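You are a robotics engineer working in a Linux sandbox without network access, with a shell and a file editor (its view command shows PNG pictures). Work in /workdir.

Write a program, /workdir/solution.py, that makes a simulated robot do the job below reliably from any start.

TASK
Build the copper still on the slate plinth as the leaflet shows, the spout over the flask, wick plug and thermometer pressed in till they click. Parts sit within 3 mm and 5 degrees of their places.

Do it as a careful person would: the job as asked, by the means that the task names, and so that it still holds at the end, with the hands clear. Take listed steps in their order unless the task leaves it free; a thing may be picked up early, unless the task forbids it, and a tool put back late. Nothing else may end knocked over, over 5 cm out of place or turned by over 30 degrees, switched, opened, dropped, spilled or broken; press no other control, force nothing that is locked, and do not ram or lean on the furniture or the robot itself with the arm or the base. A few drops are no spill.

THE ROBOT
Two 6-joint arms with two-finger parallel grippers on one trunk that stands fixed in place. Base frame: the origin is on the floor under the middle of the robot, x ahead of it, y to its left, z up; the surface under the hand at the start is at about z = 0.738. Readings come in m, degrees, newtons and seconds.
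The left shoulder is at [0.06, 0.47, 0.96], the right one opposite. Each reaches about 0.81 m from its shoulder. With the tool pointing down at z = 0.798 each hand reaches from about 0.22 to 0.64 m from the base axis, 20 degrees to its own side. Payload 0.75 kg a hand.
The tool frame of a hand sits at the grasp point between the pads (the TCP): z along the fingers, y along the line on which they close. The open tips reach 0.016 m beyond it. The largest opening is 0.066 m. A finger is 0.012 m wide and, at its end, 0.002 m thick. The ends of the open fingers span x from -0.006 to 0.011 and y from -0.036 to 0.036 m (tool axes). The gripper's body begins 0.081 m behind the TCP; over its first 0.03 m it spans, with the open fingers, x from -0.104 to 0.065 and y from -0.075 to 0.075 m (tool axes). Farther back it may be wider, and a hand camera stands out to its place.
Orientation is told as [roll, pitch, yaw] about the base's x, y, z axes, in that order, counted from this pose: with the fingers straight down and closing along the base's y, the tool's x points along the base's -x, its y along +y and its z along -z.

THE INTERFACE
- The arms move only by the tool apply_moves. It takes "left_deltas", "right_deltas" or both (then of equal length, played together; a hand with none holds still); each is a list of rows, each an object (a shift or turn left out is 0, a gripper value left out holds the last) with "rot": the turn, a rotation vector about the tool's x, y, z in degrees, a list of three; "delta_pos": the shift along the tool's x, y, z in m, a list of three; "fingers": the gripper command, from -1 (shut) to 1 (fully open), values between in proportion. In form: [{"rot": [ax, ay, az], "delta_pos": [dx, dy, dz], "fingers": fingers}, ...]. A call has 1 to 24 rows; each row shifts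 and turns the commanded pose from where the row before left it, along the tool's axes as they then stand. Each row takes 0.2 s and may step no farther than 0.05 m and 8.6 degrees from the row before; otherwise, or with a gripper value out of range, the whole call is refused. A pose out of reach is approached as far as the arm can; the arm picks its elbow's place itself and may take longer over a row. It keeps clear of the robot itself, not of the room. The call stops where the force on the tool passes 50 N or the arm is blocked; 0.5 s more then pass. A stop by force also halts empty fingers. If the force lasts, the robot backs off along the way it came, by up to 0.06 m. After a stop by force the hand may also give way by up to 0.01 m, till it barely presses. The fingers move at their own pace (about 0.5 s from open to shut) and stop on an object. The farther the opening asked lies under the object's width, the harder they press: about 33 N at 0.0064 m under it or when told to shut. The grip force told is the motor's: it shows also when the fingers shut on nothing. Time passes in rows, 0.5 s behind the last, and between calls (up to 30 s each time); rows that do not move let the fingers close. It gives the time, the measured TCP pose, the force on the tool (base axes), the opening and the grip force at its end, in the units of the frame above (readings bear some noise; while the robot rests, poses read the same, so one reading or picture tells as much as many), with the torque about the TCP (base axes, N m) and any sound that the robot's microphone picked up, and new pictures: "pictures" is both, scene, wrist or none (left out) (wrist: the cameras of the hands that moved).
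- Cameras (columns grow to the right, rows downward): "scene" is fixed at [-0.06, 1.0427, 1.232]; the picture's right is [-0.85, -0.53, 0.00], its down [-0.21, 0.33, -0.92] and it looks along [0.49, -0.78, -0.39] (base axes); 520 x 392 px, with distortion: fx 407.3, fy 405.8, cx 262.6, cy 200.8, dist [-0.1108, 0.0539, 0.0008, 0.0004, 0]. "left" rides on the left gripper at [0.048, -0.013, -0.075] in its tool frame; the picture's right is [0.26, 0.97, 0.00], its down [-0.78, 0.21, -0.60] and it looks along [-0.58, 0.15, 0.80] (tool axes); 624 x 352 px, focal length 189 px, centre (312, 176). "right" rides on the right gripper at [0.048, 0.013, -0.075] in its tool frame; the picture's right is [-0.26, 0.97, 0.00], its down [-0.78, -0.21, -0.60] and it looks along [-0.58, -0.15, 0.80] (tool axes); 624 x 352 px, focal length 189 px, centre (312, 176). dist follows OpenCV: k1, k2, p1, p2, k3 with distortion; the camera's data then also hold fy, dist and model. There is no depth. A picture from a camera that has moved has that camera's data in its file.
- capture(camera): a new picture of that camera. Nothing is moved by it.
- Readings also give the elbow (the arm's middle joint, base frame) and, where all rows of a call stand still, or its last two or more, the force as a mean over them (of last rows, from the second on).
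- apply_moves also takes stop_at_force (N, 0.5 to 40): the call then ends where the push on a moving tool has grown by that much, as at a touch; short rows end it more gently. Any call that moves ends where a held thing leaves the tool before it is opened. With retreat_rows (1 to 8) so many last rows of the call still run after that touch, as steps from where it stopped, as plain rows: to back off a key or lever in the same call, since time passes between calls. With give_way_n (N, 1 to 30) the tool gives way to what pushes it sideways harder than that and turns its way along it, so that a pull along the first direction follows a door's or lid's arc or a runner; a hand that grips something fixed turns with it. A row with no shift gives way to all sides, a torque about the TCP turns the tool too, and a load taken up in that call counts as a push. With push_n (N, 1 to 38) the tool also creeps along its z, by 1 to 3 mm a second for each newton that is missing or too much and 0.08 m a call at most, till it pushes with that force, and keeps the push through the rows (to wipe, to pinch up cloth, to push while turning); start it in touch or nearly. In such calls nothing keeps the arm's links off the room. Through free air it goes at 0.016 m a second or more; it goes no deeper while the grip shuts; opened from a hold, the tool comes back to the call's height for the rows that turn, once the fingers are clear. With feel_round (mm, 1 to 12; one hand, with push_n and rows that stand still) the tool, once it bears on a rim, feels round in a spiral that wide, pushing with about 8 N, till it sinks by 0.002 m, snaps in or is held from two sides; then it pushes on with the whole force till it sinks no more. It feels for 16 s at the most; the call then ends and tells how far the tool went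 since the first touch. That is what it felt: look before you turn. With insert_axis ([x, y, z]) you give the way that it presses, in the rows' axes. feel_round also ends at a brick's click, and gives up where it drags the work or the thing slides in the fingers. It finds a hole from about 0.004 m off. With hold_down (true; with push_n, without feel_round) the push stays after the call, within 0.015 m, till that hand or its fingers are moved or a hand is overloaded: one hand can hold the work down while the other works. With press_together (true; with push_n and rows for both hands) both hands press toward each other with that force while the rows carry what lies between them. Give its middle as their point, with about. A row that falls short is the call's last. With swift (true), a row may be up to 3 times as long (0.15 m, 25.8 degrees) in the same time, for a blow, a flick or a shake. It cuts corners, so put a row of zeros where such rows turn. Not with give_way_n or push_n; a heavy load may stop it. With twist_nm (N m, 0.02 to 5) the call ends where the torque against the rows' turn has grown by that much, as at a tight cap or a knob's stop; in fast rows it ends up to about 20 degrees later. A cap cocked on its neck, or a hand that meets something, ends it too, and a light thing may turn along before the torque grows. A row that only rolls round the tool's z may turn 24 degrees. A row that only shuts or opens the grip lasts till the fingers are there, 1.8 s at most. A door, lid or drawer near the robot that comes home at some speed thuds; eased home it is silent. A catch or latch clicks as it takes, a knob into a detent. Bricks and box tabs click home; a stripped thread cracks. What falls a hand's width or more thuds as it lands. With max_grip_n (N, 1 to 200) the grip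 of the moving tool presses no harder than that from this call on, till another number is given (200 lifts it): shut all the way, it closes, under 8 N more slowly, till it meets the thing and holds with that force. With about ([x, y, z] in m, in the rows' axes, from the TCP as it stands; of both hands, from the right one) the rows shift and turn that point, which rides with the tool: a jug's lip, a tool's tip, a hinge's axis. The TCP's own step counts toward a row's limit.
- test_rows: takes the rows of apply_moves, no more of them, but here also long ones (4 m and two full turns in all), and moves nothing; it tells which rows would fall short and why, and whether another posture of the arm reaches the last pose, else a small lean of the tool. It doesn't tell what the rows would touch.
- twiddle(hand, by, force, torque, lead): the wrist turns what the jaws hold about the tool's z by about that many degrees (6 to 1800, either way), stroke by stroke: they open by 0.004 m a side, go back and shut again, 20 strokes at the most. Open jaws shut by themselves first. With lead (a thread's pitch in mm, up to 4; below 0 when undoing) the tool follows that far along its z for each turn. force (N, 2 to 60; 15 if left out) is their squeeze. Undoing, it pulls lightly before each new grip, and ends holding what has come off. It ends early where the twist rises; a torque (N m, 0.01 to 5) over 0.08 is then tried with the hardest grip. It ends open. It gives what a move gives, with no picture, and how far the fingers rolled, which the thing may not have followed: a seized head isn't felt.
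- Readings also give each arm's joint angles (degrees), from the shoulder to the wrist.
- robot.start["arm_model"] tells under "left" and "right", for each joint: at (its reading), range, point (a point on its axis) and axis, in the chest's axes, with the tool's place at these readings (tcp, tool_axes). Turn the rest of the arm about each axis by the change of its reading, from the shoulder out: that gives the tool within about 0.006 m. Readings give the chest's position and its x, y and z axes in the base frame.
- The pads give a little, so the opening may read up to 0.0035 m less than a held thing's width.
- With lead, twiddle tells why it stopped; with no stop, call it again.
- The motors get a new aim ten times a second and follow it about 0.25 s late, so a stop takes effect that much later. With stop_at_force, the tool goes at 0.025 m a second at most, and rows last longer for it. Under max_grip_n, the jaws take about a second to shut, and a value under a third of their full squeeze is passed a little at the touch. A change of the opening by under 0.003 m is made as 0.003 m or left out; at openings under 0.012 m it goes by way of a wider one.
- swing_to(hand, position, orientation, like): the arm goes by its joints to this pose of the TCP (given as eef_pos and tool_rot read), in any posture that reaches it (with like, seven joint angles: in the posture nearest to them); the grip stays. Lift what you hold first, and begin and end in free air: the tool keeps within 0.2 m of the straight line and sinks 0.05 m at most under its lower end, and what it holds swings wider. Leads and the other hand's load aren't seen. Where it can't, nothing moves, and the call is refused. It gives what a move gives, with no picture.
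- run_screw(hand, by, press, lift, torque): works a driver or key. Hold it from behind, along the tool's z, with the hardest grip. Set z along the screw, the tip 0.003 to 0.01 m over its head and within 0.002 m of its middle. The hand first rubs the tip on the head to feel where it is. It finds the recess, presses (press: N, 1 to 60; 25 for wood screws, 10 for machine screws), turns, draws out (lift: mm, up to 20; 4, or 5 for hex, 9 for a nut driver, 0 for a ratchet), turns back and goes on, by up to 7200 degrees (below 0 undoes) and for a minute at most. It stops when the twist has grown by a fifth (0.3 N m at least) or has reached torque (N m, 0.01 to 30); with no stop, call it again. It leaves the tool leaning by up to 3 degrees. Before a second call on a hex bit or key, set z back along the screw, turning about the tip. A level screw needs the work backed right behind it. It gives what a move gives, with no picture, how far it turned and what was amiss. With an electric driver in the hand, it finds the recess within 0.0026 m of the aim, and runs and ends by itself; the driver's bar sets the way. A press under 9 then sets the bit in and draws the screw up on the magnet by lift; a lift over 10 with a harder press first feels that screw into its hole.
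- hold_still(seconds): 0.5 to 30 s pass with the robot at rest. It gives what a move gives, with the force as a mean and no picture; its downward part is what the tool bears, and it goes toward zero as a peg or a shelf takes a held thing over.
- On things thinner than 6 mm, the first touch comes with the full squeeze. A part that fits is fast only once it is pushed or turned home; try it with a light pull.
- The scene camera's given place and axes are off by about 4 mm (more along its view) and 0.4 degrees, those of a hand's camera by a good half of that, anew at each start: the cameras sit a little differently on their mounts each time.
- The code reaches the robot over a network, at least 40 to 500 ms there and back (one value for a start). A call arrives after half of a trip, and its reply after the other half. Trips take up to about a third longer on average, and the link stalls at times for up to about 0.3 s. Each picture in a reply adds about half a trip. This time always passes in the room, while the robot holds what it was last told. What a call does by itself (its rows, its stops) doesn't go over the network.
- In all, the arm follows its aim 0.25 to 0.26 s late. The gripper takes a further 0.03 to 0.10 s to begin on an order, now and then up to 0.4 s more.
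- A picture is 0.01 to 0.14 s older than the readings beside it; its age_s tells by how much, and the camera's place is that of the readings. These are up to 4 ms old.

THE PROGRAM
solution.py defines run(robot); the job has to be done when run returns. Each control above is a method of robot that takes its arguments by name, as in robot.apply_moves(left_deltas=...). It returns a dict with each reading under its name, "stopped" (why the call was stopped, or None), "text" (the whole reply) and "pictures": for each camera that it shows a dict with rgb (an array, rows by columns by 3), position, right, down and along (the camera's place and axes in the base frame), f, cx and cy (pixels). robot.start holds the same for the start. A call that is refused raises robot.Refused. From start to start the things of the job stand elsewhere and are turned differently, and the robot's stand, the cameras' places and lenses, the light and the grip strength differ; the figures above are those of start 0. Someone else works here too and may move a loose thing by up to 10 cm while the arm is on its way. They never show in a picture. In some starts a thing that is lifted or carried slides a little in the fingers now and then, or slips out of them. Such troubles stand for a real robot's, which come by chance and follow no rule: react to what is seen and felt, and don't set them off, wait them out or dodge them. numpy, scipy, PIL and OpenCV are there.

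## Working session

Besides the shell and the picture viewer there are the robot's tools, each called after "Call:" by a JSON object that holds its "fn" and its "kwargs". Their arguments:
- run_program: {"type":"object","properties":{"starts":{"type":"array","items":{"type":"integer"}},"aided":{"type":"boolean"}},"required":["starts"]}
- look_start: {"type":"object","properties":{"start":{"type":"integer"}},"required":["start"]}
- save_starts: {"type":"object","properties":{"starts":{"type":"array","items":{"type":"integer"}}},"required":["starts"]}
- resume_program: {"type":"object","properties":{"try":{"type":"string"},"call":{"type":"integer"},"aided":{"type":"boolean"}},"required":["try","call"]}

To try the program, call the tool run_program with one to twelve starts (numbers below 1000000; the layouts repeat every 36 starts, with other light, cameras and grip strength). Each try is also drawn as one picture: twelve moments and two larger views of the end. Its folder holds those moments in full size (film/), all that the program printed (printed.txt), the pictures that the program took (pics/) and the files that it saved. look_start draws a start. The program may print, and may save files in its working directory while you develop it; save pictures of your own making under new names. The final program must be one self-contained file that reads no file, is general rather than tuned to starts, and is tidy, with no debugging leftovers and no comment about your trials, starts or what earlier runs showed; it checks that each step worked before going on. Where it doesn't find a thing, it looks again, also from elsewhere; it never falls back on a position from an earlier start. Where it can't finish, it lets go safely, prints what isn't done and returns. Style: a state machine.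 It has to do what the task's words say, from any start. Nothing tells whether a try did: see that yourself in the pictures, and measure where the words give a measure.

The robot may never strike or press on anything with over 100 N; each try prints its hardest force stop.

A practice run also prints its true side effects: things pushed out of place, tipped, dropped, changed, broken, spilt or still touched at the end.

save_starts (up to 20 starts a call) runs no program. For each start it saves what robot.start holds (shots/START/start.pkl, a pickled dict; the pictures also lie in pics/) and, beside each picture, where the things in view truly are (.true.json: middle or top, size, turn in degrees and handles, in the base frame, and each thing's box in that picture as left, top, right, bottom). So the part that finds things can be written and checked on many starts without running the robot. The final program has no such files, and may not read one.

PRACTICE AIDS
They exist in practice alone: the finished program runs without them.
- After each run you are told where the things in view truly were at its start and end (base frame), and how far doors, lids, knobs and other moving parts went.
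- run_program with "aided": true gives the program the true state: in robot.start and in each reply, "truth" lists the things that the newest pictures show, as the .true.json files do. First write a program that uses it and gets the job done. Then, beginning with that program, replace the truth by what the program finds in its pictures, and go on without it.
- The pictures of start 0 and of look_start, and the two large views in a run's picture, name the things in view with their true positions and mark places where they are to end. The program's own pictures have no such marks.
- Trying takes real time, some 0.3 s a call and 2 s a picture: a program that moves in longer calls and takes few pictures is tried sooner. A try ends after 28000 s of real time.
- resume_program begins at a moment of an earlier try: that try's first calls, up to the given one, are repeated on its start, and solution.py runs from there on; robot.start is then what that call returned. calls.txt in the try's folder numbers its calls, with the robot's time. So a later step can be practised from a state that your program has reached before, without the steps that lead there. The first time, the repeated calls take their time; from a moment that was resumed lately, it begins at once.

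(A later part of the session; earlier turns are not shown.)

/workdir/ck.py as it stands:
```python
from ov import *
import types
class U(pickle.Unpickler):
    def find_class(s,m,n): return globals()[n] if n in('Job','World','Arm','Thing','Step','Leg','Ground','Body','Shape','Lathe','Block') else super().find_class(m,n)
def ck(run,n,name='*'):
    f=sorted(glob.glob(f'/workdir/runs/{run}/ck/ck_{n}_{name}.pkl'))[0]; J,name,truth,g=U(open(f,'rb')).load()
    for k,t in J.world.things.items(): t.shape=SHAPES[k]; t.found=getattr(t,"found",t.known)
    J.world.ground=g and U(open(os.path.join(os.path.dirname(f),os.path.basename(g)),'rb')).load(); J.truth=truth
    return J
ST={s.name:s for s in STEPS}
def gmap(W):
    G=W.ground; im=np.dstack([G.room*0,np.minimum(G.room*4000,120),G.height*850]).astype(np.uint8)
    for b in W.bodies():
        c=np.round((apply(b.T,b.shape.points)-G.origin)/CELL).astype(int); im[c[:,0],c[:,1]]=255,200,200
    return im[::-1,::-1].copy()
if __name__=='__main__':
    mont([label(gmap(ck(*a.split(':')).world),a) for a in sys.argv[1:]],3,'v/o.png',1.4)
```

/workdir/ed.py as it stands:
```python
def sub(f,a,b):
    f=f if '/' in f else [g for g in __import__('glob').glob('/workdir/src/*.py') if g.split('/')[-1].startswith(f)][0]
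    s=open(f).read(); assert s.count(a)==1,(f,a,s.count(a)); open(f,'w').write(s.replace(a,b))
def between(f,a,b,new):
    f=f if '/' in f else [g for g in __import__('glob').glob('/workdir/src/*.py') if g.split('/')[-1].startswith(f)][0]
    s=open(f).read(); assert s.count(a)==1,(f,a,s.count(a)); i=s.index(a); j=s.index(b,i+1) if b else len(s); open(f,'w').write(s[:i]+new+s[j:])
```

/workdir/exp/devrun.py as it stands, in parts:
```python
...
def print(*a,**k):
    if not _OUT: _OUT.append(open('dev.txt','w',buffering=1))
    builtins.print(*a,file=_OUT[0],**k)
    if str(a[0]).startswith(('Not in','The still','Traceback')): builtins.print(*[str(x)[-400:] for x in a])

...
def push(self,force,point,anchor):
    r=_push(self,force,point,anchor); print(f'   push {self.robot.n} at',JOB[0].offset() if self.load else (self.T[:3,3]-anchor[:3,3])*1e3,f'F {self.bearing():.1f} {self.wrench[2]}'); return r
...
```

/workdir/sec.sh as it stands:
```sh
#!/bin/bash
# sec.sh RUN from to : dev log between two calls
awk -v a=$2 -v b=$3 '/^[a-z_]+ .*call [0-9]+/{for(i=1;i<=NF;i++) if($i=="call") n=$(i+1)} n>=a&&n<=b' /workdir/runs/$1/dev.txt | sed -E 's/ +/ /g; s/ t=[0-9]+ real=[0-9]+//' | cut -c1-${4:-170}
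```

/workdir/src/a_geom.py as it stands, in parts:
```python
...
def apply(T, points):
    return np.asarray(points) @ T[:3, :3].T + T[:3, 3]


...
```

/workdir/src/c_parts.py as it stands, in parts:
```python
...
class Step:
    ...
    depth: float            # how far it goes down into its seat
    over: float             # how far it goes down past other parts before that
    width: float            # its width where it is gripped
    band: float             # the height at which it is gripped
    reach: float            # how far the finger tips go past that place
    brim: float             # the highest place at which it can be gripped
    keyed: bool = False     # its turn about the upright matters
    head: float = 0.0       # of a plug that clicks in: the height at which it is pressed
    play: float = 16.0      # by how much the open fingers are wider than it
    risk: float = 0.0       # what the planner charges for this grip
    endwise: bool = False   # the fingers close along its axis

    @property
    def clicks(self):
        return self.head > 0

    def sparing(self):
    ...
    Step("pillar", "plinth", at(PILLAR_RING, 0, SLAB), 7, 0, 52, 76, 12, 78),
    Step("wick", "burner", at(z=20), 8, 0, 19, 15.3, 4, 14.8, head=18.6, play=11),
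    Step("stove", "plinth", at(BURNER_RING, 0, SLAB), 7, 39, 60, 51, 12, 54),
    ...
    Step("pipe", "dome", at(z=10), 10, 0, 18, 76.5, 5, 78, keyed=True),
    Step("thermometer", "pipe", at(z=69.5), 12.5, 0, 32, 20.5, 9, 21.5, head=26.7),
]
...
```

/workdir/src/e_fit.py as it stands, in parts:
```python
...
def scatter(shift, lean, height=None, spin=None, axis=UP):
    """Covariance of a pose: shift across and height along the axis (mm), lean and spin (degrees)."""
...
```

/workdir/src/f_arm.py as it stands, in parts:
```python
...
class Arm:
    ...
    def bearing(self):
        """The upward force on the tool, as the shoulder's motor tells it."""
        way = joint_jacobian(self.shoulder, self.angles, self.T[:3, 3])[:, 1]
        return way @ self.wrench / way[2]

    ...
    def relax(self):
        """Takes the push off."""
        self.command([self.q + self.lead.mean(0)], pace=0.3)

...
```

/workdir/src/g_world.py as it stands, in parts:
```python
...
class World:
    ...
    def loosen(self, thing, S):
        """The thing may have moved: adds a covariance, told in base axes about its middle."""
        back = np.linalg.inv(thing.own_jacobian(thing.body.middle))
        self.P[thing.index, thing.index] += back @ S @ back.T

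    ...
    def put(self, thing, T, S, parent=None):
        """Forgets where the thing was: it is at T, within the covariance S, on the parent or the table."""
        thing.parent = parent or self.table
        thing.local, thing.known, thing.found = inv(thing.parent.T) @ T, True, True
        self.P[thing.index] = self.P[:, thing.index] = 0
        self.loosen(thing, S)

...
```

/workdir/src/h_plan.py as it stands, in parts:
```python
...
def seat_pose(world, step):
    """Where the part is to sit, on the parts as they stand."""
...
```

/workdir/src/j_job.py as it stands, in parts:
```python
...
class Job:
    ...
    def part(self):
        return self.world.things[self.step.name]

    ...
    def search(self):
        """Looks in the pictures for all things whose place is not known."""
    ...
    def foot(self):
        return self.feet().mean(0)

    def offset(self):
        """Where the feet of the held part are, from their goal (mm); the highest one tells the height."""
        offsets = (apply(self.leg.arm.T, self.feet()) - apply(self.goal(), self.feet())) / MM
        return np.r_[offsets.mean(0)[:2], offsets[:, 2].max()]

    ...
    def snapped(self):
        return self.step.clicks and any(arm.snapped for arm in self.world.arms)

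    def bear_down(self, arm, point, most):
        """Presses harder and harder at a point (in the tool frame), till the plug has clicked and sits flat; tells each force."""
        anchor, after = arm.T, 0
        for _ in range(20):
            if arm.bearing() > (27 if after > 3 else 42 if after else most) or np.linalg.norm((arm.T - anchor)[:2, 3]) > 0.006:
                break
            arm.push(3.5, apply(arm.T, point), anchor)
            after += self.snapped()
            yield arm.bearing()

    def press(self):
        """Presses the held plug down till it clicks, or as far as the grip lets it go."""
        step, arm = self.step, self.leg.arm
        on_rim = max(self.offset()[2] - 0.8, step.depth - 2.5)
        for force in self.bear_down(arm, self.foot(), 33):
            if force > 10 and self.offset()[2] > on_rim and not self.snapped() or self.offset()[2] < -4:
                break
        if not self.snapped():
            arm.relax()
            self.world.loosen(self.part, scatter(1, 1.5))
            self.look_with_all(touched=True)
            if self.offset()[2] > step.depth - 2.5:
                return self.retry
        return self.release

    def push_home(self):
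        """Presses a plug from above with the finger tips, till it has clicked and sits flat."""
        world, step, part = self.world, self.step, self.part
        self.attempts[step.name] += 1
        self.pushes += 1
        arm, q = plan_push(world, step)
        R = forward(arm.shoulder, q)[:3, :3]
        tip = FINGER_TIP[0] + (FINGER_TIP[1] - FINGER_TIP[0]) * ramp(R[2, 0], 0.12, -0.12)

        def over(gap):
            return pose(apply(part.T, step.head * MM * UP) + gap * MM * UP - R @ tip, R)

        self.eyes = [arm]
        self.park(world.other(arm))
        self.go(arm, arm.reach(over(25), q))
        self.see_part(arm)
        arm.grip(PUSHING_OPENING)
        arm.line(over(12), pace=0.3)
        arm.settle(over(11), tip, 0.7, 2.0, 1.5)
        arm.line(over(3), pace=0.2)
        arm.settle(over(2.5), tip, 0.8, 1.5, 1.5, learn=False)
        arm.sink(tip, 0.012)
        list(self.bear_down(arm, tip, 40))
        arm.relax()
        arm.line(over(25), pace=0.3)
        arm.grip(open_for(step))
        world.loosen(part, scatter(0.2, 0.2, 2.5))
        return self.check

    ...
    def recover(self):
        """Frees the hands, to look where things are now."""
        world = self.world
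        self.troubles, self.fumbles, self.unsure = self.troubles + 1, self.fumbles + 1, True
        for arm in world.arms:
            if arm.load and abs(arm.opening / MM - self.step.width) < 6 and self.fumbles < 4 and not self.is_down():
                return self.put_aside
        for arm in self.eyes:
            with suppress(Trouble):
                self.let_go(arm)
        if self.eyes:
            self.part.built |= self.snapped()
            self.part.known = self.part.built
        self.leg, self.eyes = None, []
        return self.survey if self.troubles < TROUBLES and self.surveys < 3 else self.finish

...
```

```bash
cd /workdir && cat > z.py <<'E'
import glob,re,sys
for f in sorted(glob.glob('runs/02[3-9]*/dev.txt')+glob.glob('runs/03*/dev.txt')):
    o=[];on=False
    for l in open(f):
        w=l.split()
        if not w: continue
        if not l.startswith(' ') and 'call' in w:
            on=w[0] in('insert','press','push_home') and w[1]==sys.argv[1]
            if w[1]==sys.argv[1] and w[0] in('retry','push_home'): o.append('|'+w[0][:4])
        if not on: continue
        if w[0]=='sink': m=re.findall(r'([-\d.]+),([-\d.]+),([-\d.]+)\(.*?F([-\d.]+)',l)[-1]; o.append(f'{float(m[2]):.1f}/{float(m[3]):.0f}')
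        if w[0]=='push': p=[float(x) for x in re.search(r'\[([^\]]*)\]',l).group(1).split()]; o.append(f'{p[2]:.1f}/{float(w[-2]):.0f}')
        if w[0]=='SOUND': o.append('SNAP'); on=False
    if o: print(f[6:8]+f[14:17],' '.join(o))
E
python z.py thermometer; python z.py wick | tail -12
```

```text
2353/ 2.7/7 SNAP -1.2/4 -1.3/7 -1.3/10 -1.4/14 -1.5/17 -1.5/21 -1.6/23 -1.6/28 -1.8/30 -1.9/33 -2.1/36 |push 3.9/3 -0.2/8 -0.3/11 -0.7/16 -0.8/20 -0.7/23 -0.8/27 -1.1/28 -1.2/32 -1.3/34 -1.2/37 -1.1/39 -1.4/44 |push 4.7/7 -0.2/9 -0.3/12 -0.4/15 -0.6/19 -0.8/23 -1.0/28 -1.0/31 -1.2/34 -1.2/37 -1.3/42 |push 4.8/4 -0.1/7 -0.3/13 -0.6/15 -0.4/18 -0.6/22 -0.7/26 -0.9/29 -1.0/32 -1.0/37 -1.1/38 -1.4/42 |push 4.8/8 -0.1/10 -0.3/13 -0.4/17 -0.6/22 -0.7/23 -0.8/29 -0.8/30 -0.9/34 -1.0/35 -1.2/39 -1.5/46 |push 4.9/5 -0.1/9 -0.3/11 -0.4/14 -0.5/17 -0.6/23 -0.8/26 -0.9/31 -0.9/33 -1.1/37 -1.0/38 -1.2/44 |push 4.7/6 -0.1/10 -0.3/14 -0.4/18 -0.2/21 -0.3/24 -0.6/26 -0.6/26 -0.7/30 -0.8/34 -0.9/36 -1.0/40 -1.0/42 |push 4.9/8 -0.3/10 -0.3/14 -0.5/18 -0.6/21 -0.7/25 -0.8/30 -1.0/35 -0.9/34 -1.0/39 -1.1/43 |push 4.8/8 -0.1/12 -0.2/14 -0.3/19 -0.5/22 -0.7/26 -0.7/28 -0.8/33 -1.0/36 -1.1/40 -1.2/42
2364/ 8.0/4 6.9/5 SNAP
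2367/ 9.9/3 7.0/2 5.3/7 SNAP
2438/ SNAP 0.8/12 0.7/16 0.7/20 0.7/22 0.6/24 0.6/27 0.6/29
2440/ 6.6/6 5.0/9 SNAP
2572/ SNAP 0.4/13 0.4/17 0.4/17 0.3/19 0.3/23 0.2/26 0.2/27 0.1/31
2573/ 9.6/6 5.6/8 5.4/14 5.2/16 4.9/18 4.6/20 4.4/22 SNAP
2975/ 5.4/5 SNAP
2977/ 9.5/5 8.8/6 4.9/9 4.8/12 4.4/16 3.4/18 3.4/20 3.1/23 SNAP
2978/ 6.7/6 5.7/11 4.6/15 SNAP
2979/ 9.2/5 5.2/9 5.1/9 4.4/14 3.8/16 3.9/17 SNAP
3088/ 7.5/7 4.2/9 3.7/12 3.2/18 2.4/18 2.2/19 -25.4/14 |push 4.4/6 -0.1/10 -0.3/14 -0.5/16 -0.6/21 -1.3/25 -1.5/27 -1.7/31 SNAP
3091/ 6.8/11 6.3/16 5.9/17 5.2/19 5.1/20 5.0/23 SNAP
3093/ 9.9/5 9.7/6 6.1/11 5.2/15 4.4/17 2.9/17
2575/ 5.7/7 5.4/10 4.7/13 4.6/17 4.2/17 4.0/20 4.0/21 SNAP
2578/ 7.2/6 6.3/8 5.9/12 5.5/15 4.3/16 4.1/18 3.6/21 2.1/24 2.0/26 -0.3/28 -0.4/30 -0.6/34 |push 2.2/6 -0.1/9 SNAP
2579/ 6.7/4 5.6/9 5.3/11 5.2/14 5.0/16 3.4/20 3.1/22 3.0/24 2.8/26 2.5/27 SNAP
2975/ 5.9/6 5.7/10 5.2/13 4.4/16 4.1/18 4.1/19 3.6/22 SNAP
2977/ 6.4/7 6.2/10 5.8/11 |retr 7.5/5 6.7/8 6.0/12 5.6/15 5.5/16 5.3/19 4.5/21 3.4/25 2.7/24 SNAP
2978/ 6.9/5 5.9/10 5.7/12 5.5/15 4.6/17 4.2/20 3.9/22 1.1/24 1.0/27 0.8/30 0.6/33 0.6/36 |push 2.9/4 -0.2/8 -0.5/10 -0.7/13 -2.1/18 -2.5/18 SNAP
2979/ 7.2/6 6.7/8 6.3/11 5.9/14 5.7/17 4.9/18 4.8/20 4.4/24 2.8/25 2.2/28 SNAP
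30104 6.3/4 6.1/6 5.4/11 4.7/14 4.2/15 3.9/17 3.4/19 3.1/21 SNAP |push 4.1/7 -0.2/12 -0.4/14 -0.7/18 -1.9/21 -2.0/24 -1.9/26 -2.0/30
3080/ 6.3/6 5.7/10 |retr
3088/ 5.2/6 SNAP |push 3.2/5 -0.3/6 -0.4/11 -0.4/13 -0.5/18 -0.4/18 -0.4/22 -0.7/31
3091/ 5.3/4 3.8/6 1.9/8 0.5/12 SNAP |push 0.5/9 -0.1/13 -0.1/15 -0.1/18 -0.2/19 -0.2/22 -0.2/26 -0.2/27 -0.2/30 |push 2.8/5 -0.1/9 -0.2/16 -0.2/19 -0.2/18 -0.2/23 -0.2/26 -0.3/31 |push 1.9/7 0.0/11 0.0/14 -0.0/18 0.0/23 0.0/21 -0.1/29
3093/ 6.5/5 5.3/8 4.0/11 SNAP |push 5.7/6 -0.6/8 -0.9/15 -0.9/15 -0.9/17 -1.0/21 -1.0/24 -1.0/27
```

```bash
cd /workdir && cat > e.py <<'E'
from ed import *
between('j_','    def press(self):','    def push_home(self):','''    def press(self):
        """Presses the held plug into its hole, no harder than the grip on it bears."""
        step, arm, rim = self.step, self.leg.arm, 0.72 * self.step.depth
        for force in self.bear_down(arm, self.foot(), step.bears):
            if self.snapped() or self.offset()[2] < 0 or force > 19 and self.offset()[2] > rim:
                break
        if self.offset()[2] > rim and not self.snapped():
            arm.relax()
            self.world.loosen(self.part, scatter(1, 1.5))
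            return self.retry
        return self.release

''')
between('j_','    def bear_down(self','    def press(self):','''    def bear_down(self, arm, point, most):
        """Presses harder and harder at a point (in the tool frame), up to that force; tells the force before each push."""
        anchor = arm.T
        for _ in range(20):
            if arm.bearing() > most or np.linalg.norm((arm.T - anchor)[:2, 3]) > 0.006:
                break
            yield arm.bearing()
            arm.push(3.5, apply(arm.T, point), anchor)

''')
sub('j_','''        list(self.bear_down(arm, tip, 40))
''','''        after = 0
        for force in self.bear_down(arm, tip, 40):
            after += self.snapped()
            if after > 3 and force > 22:
                break
''')
sub('c_','''    play: float = 16.0 ''','''    bears: float = 0.0      # and the force (N) with which the gripping fingers may press it in
    play: float = 16.0 ''')
sub('c_','head=18.6, play=11','head=18.6, bears=28, play=11')
sub('c_','head=26.7)','head=26.7, bears=8)')
sub('j_','''        if self.eyes:
            self.part.built |= self.snapped()
            self.part.known = self.part.built
''','''        if self.eyes and self.snapped():
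            world.put(self.part, seat_pose(world, self.step), scatter(0.3, 0.5), world.things[self.step.base])
            self.part.built = True
        elif self.eyes:
            self.part.known = self.part.built
''')
E
python e.py; ./sec.sh 030_start104 462 474 250 | grep -v "^choose\|^check\|^release\|find\|review\|^search" | head -12; python jt.py 030_start104 r 462 474 | tail -14; ./sec.sh 030_start80 843 850 250; python jt.py 030_start80 l 829 851 | tail -7
```

```text
approach stove call 462 right onto=plinth risk=0 cost=6.3 q=[ 68. 65. 50. 65. 34. -85.]
 travel r 3 -> [ 68. 60. 51. 60. 36. -79.] off [ 0.1 0.2 -0.5 -0.7 -0.2 0.7]
 look 467 r 0.2s stov(0.47,328,3) stov(0.48,330,1) | err vs plin [-4. -1.8 -0.3] tilt 0.1/[0]
grasp stove call 467
 look 469 r 0.1s stov(0.51,325,1) | err vs plin [-4. -1.8 -0.3] tilt 0.1/[0]
 settle 2x [-0.8 0.3 -0.6] [-0. -0. 0.1]
 STOPPED 472 None ["right hand out of reach, approached as far as the arm can: row 5 (row 5: the arm would meet the robot's body; short by 0.006 m and 0.0 degrees)"]
 REFUSED swing_to it found no way there; nothing moved
TROUBLE 472 grasp the right arm fell short (out of reach)
recover stove call 472
survey stove call 474
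 travel r 1 -> [ -4. -47. 126. 4. 69. -4.] off [-4.2 -2.4 1.2 4.1 -0.7 -4.5]
463 [56.8 46.3 49.8] lead [-2.8 -0.5 -0.2] Nm [1.7 0.8 0. ]
464 [53.5 37.5 61.7] lead [-3.2  0.2 -0.5] Nm [ 1.8  0.8 -0. ]
465 [56.6 51.  37.3] lead [-1.   0.6 -0.5] Nm [-0.4 -0.5 -0.1]
466 [60.2 51.2 35. ] lead [-1.1  1.1 -0.3] Nm [-0.8 -0.6 -0.1]
467 [60.2 51.2 34.9] lead [-1.1  1.1 -0.2] Nm [-0.8 -0.5  0.1]
468 [61.4 51.3 34. ] lead [-0.7  0.3  0. ] Nm [-0.8 -0.6 -0.2]
469 [61.4 51.3 34. ] lead [-0.7  0.3  0. ] Nm [-0.8 -0.6 -0.1]
470 [61.9 51.4 34.4] lead [-1.1  0.4 -0.2] Nm [-0.8  0.3  0.7]
471 [61.6 51.3 34.5] lead [-3.1  0.5 -0.4] Nm [ 1.6  0.3 -0.4]
472 [62.8 51.1 34. ] lead [ 0.8 -0.7 -0.7] Nm [-0.6  0.6  0.9]
473 [63.  50.9 34. ] lead [ 0.6 -0.6 -0.7] Nm [-0.7  0.6  0.7]
474 [57.2 52.2 35.3] lead [-1.8  0.6 -0.9] Nm [ 1.1  0.2 -0.4]
lift thermometer call 845
 look 847 l 0.2s ther(0.78,65,3) | err vs plin [ 0.7 -1.6 0.3] tilt 0.7/[0]
carry thermometer call 847
TROUBLE 850 carry the left arm does not follow
recover thermometer call 850
put_aside thermometer call 850
carry thermometer call 850
 travel l 1 -> [-67. 44. 78. 0. 34. 1.] off [-0.3 -0.2 2. 0.3 -1.2 0.9]
 look 852 l 0.2s wick(0.0,66,0) ther(0.82,66,2) | err vs pipe [ 2.1 -1.6 -1.3] tilt 0.8/[0]
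845 [61.6 48.6 44.4] lead [-1.4  0.5 -0.8] Nm [-0.7 -0.7 -0.4]
846 [58.3 48.5 47.9] lead [-2.6  0.1 -0.2] Nm [ 1.2 -0.2 -0.7]
847 [58.3 48.6 47.9] lead [-2.6  0.1 -0.2] Nm [ 0.8 -0.5 -0.8]
848 [55.2 47.3 52.6] lead [-2.6 -0.2 -0.2] Nm [ 2.2  1.  -0. ]
849 [38.8 25.4 90.1] lead [-3.9  3.1 -1.6] Nm [ 0.6 -0.1 -0.5]
850 [ 35.3  18.  100.8] lead [-5.1  5.6 -2.8] Nm [ 1.   0.4 -0.2]
851 [43.3 78.9 33. ] lead [-0.3  0.8 -1. ] Nm [-1.  -0.5 -0.1]
```

```bash
cd /workdir && ls && wc -l src/* && ls runs | tail -8
```

```text
ba.py
ba0.py
ba0_005_start4.pkl
ba0_007_start7.pkl
ba0_010_start30.pkl
ba1.py
ba1_cams.pkl
build.py
c1.py
cache
ck.py
col.pkl
d1.py
d10.py
d11.py
d12.py
d13.py
d2.py
d3.py
d4.py
d5.py
d6.py
d7.py
d8.py
d9.py
dev.py
ds.sh
e.py
ed.py
em.py
em2.py
exp
j2.py
j3.py
jl.py
jt.py
lab.py
lay.py
lg.py
low.py
lst.py
mon.sh
mont.py
o1.txt
o2.txt
old
ov.py
pall.sh
par.json
par.sh
par2.sh
pics
plot_layouts.py
runs
rv.py
s1.py
s2.py
s3.py
s4.py
sec.sh
sf.py
shots
show.py
shp.py
solution.py
src
st.py
start0
sv.py
t1.py
t10.py
t11.py
t12.py
t13.py
t14.py
t15.py
t16.py
t17.py
t2.py
t3.py
t4.py
t5.py
t6.py
t7.py
t8.py
t9.py
top.py
tr.py
v
z.py
   105 src/a_geom.py
   197 src/b_solids.py
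   114 src/c_parts.py
   161 src/d_view.py
    83 src/e_fit.py
   321 src/f_arm.py
   282 src/g_world.py
   406 src/h_plan.py
   303 src/i_find.py
   594 src/j_job.py
  2566 total
029_start78
029_start79
029_start93
030_start104
030_start80
030_start88
030_start91
030_start93
```

```bash
cd /workdir && cat src/c_*.py
```

```text
# ---------------------------------------------------------------- the kit (sizes in mm)

BROWN, BRASS, BLACK, GREY, WHITE, TABLE = range(6)
SLAB, BURNER_RING, PILLAR_RING, FLASK_RING, PIPE_SPAN = 20.0, -85.0, 35.0, 108.0, 120.0


def at(x=0.0, y=0.0, z=0.0, rotation=None):
    return pose(np.array([x, y, z]) * MM, rotation)


def hoop(stuff, inner, outer, low, high, frame=None, **edges):
    return Lathe(stuff, [(inner, low), (outer, low), (outer, high), (inner, high), (inner, low)], frame, **edges)


SHAPES = {
    "plinth": Shape(Block(GREY, (-150, -59.7, 0.2), (150, 59.7, SLAB)),
                    *[hoop(BRASS, r, r + 3.1, SLAB + 0.3, 25.5, at(x))
                      for x, r in ((BURNER_RING, 22.7), (PILLAR_RING, 25.0), (FLASK_RING, 22.2))]),
    "holder": Shape(Block(BROWN, (-100, -50, 0), (100, 50, 6)),
                    *[hoop(BROWN, r - 5, r, 6, top, at(x, y))
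                      for x, y, r, top in ((-60, 25, 10, 66), (60, 25, 10, 19.5), (-45, -28, 11, 17.3), (35, -28, 8.8, 21.7))]),
    "burner": Shape(Lathe(BRASS, [(0, 0), (21, 0), (21, 18.3), (18.2, 22.8), (9.6, 24), (9.6, 28), (6.9, 28), (5.9, 26.6),
                                  (5.9, 16), (0, 16)])),
    "flask": Shape(Lathe(GREY, [(0, 0), *curve((20.6, 0), (21.3, 7), (20.8, 15), (16.1, 29), (11.7, 43), (10.9, 52),
                                               (12.3, 62)), (0, 62)])),
    "pillar": Shape(Lathe(BROWN, [(0, 0), (24.1, 0), (24.1, 9), (13.9, 19.6), (13.9, 62.8), (26, 70.1), (26, 82),
                                  (20.8, 82), (20.8, 74.2), (0, 74.2)])),
    "wick": Shape(Lathe(BRASS, [(0, 0), (3.8, 0), (5.4, 1.2), (5.4, 8.3), (9.55, 8.3), (9.55, 17.4), (8, 18.6), (0, 18.6)]),
                  Lathe(WHITE, [(0, 18.6), (3.1, 18.6), (3.1, 26), (0, 26)]), spacing=1.5),
    "stove": Shape(hoop(BLACK, 27.1, 30.1, 0, 11.6), hoop(BLACK, 27.2, 30, 44, 58),
                   hoop(BLACK, 27.7, 29.4, 11.6, 44, rims=False, limbs=False)),
    "boiler": Shape(Lathe(BROWN, [(0, 0), (25.5, 0), (25.5, 7.9),
                                  *curve((33.4, 7.9), (40.5, 19), (42, 32), (36, 50), (26.1, 60.1), pieces=3),
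                                  (26.1, 80), (24.3, 80), (24.3, 59.6), (19.2, 59.6), (19.2, 10), (0, 10)])),
    "sieve": Shape(Lathe(BRASS, [(0, 0), (22.5, 0), (22.5, 2), (2.6, 2), (2.6, 22.4), (6.1, 22.4), (6.1, 33.2), (4.7, 34.8),
                                 (0, 34.8)]), spacing=2),
    "column": Shape(Lathe(BROWN, [(20.4, 0), (22.6, 0), (22.6, 9.8), (26, 9.8), (26, 50), (24, 50), (24, 11), (20.4, 11),
                                   (20.4, 0)])),
    "dome": Shape(Lathe(BROWN, [(0, 0), (22.8, 0), (22.8, 9.9),
                                 *curve((26.5, 9.9), (30, 23.5), (25.3, 36), (15.1, 45), (9, 50.1), pieces=3),
                                 (9, 64), (5.7, 64), (5.7, 50), (0, 50)])),
    "cooler": Shape(Lathe(BROWN, [(0, 0), (19.3, 0), (19.3, 8.2), (29.6, 8.2), (29.6, 79), (30.6, 81), (30.6, 83),
                                   (28.3, 83), (28.3, 10.5), (0, 10.5)]),
                    rod(BRASS, 2.2, (29.6, 0, 21), (71.7, 0, 18.2)), rod(BRASS, 2.2, (71.7, 0, 18.2), (73.4, 0, 6.5))),
    "coil": Shape(hoop(BROWN, 21.8, 26, 0, 57),
                  Lathe(BRASS, [(0, 74), (8.9, 74), (8.9, 94), (5.7, 94), (5.7, 80), (0, 80)])),
    "pipe": Shape(Lathe(BRASS, [(0, 44), (2.9, 44), (3.9, 45), (3.9, 54), (8.8, 54), (8.8, 82), (4.2, 82), (4.2, 68), (0, 68)]),
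                  rod(BRASS, 6.4, (8, 0, 62), (16.3, 0, 62)),
                  *[rod(BROWN, 5.7, a, b) for a, b in pairwise([(16.3, 0, 62.3), (47, 0, 65.6), (52, 0, 65.4), (110.7, 0, 48.7),
                                                                (117.1, 0, 43.9), (120, 0, 37.1), (120, 0, 18.5)])],
                  Lathe(BRASS, [(0, 0), (2.9, 0), (3.9, 1), (3.9, 10.3), (7.2, 10.3), (7.2, 18.5), (0, 18.5)], at(PIPE_SPAN))),
    "thermometer": Shape(Lathe(GREY, [(0, 0), (2.9, 0), (2.9, 15), (16, 15), (16, 25), (15.1, 26.7), (0, 26.7)]),
                         Lathe(WHITE, [(0, 26), (14, 26), (14, 26.8), (0, 26.8)], rims=False, limbs=False), spacing=2),
}
KEYED = ("plinth", "holder", "cooler", "pipe")       # the things that are not round
PIPE_IN_HOLDER = at(-60, 25, 12)
PIPE_FEET = np.array([(0, 0, 44), (PIPE_SPAN, 0, 0)]) * MM


@dataclass
class Step:
    """One step of the leaflet: where a part goes and how it is held."""
    name: str
    base: str               # the part that it sits on
    seat: np.ndarray        # its pose on that part
    depth: float            # how far it goes down into its seat
    over: float             # how far it goes down past other parts before that
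    width: float            # its width where it is gripped
    band: float             # the height at which it is gripped
    reach: float            # how far the finger tips go past that place
    brim: float             # the highest place at which it can be gripped
    keyed: bool = False     # its turn about the upright matters
    head: float = 0.0       # of a plug that clicks in: the height at which it is pressed
    bears: float = 0.0      # and the force (N) with which the gripping fingers may press it in
    play: float = 16.0      # by how much the open fingers are wider than it
    risk: float = 0.0       # what the planner charges for this grip
    endwise: bool = False   # the fingers close along its axis

    @property
    def clicks(self):
        return self.head > 0

    def sparing(self):
        """The same step with a grip that needs less room."""
        return replace(self, band=self.brim, reach=3, play=8, risk=4.0)

    def kinds(self):
        """The step with each of its grips; a lying plug can also be fetched by its ends."""
        length = SHAPES[self.name].high[2] / MM
        by_ends = replace(self, width=length, band=length / 2, reach=5, play=12, risk=5.0, endwise=True)
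        return [self, self.sparing()] + [by_ends] * self.clicks


STEPS = [
    Step("burner", "plinth", at(BURNER_RING, 0, SLAB), 7, 0, 42, 15, 4, 15.5),
    Step("flask", "plinth", at(FLASK_RING, 0, SLAB), 7, 0, 23, 54, 9, 57),
    Step("pillar", "plinth", at(PILLAR_RING, 0, SLAB), 7, 0, 52, 76, 12, 78),
    Step("wick", "burner", at(z=20), 8, 0, 19, 15.3, 4, 14.8, head=18.6, bears=28, play=11),
    Step("stove", "plinth", at(BURNER_RING, 0, SLAB), 7, 39, 60, 51, 12, 54),
    Step("boiler", "stove", at(z=50), 8, 0, 52, 71, 8, 76),
    Step("sieve", "boiler", at(z=60), 20, 0, 12, 29, 8, 31),
    Step("column", "boiler", at(z=70), 10, 15, 52, 38, 14, 46),
    Step("dome", "column", at(z=40), 10, 0, 18, 58, 6, 60),
    Step("cooler", "pillar", at(z=74.2), 8, 0, 60, 66, 14, 75, keyed=True),
    Step("coil", "cooler", at(z=10.5), 72.5, 0, 18, 86, 8, 90),
    Step("pipe", "dome", at(z=10), 10, 0, 18, 76.5, 5, 78, keyed=True),
    Step("thermometer", "pipe", at(z=69.5), 12.5, 0, 32, 20.5, 9, 21.5, head=26.7, bears=8),
]
ORDER = {step.name: number for number, step in enumerate(STEPS)}
# The plinth can be towed by any of its rings; here the seat is that ring's place.
TOWS = [Step("plinth", "table", at(x), 0, 0, width, 27, 2.5, 27, keyed=True)
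        for x, width in ((BURNER_RING, 51), (PILLAR_RING, 56.6), (FLASK_RING, 50.6))]
```

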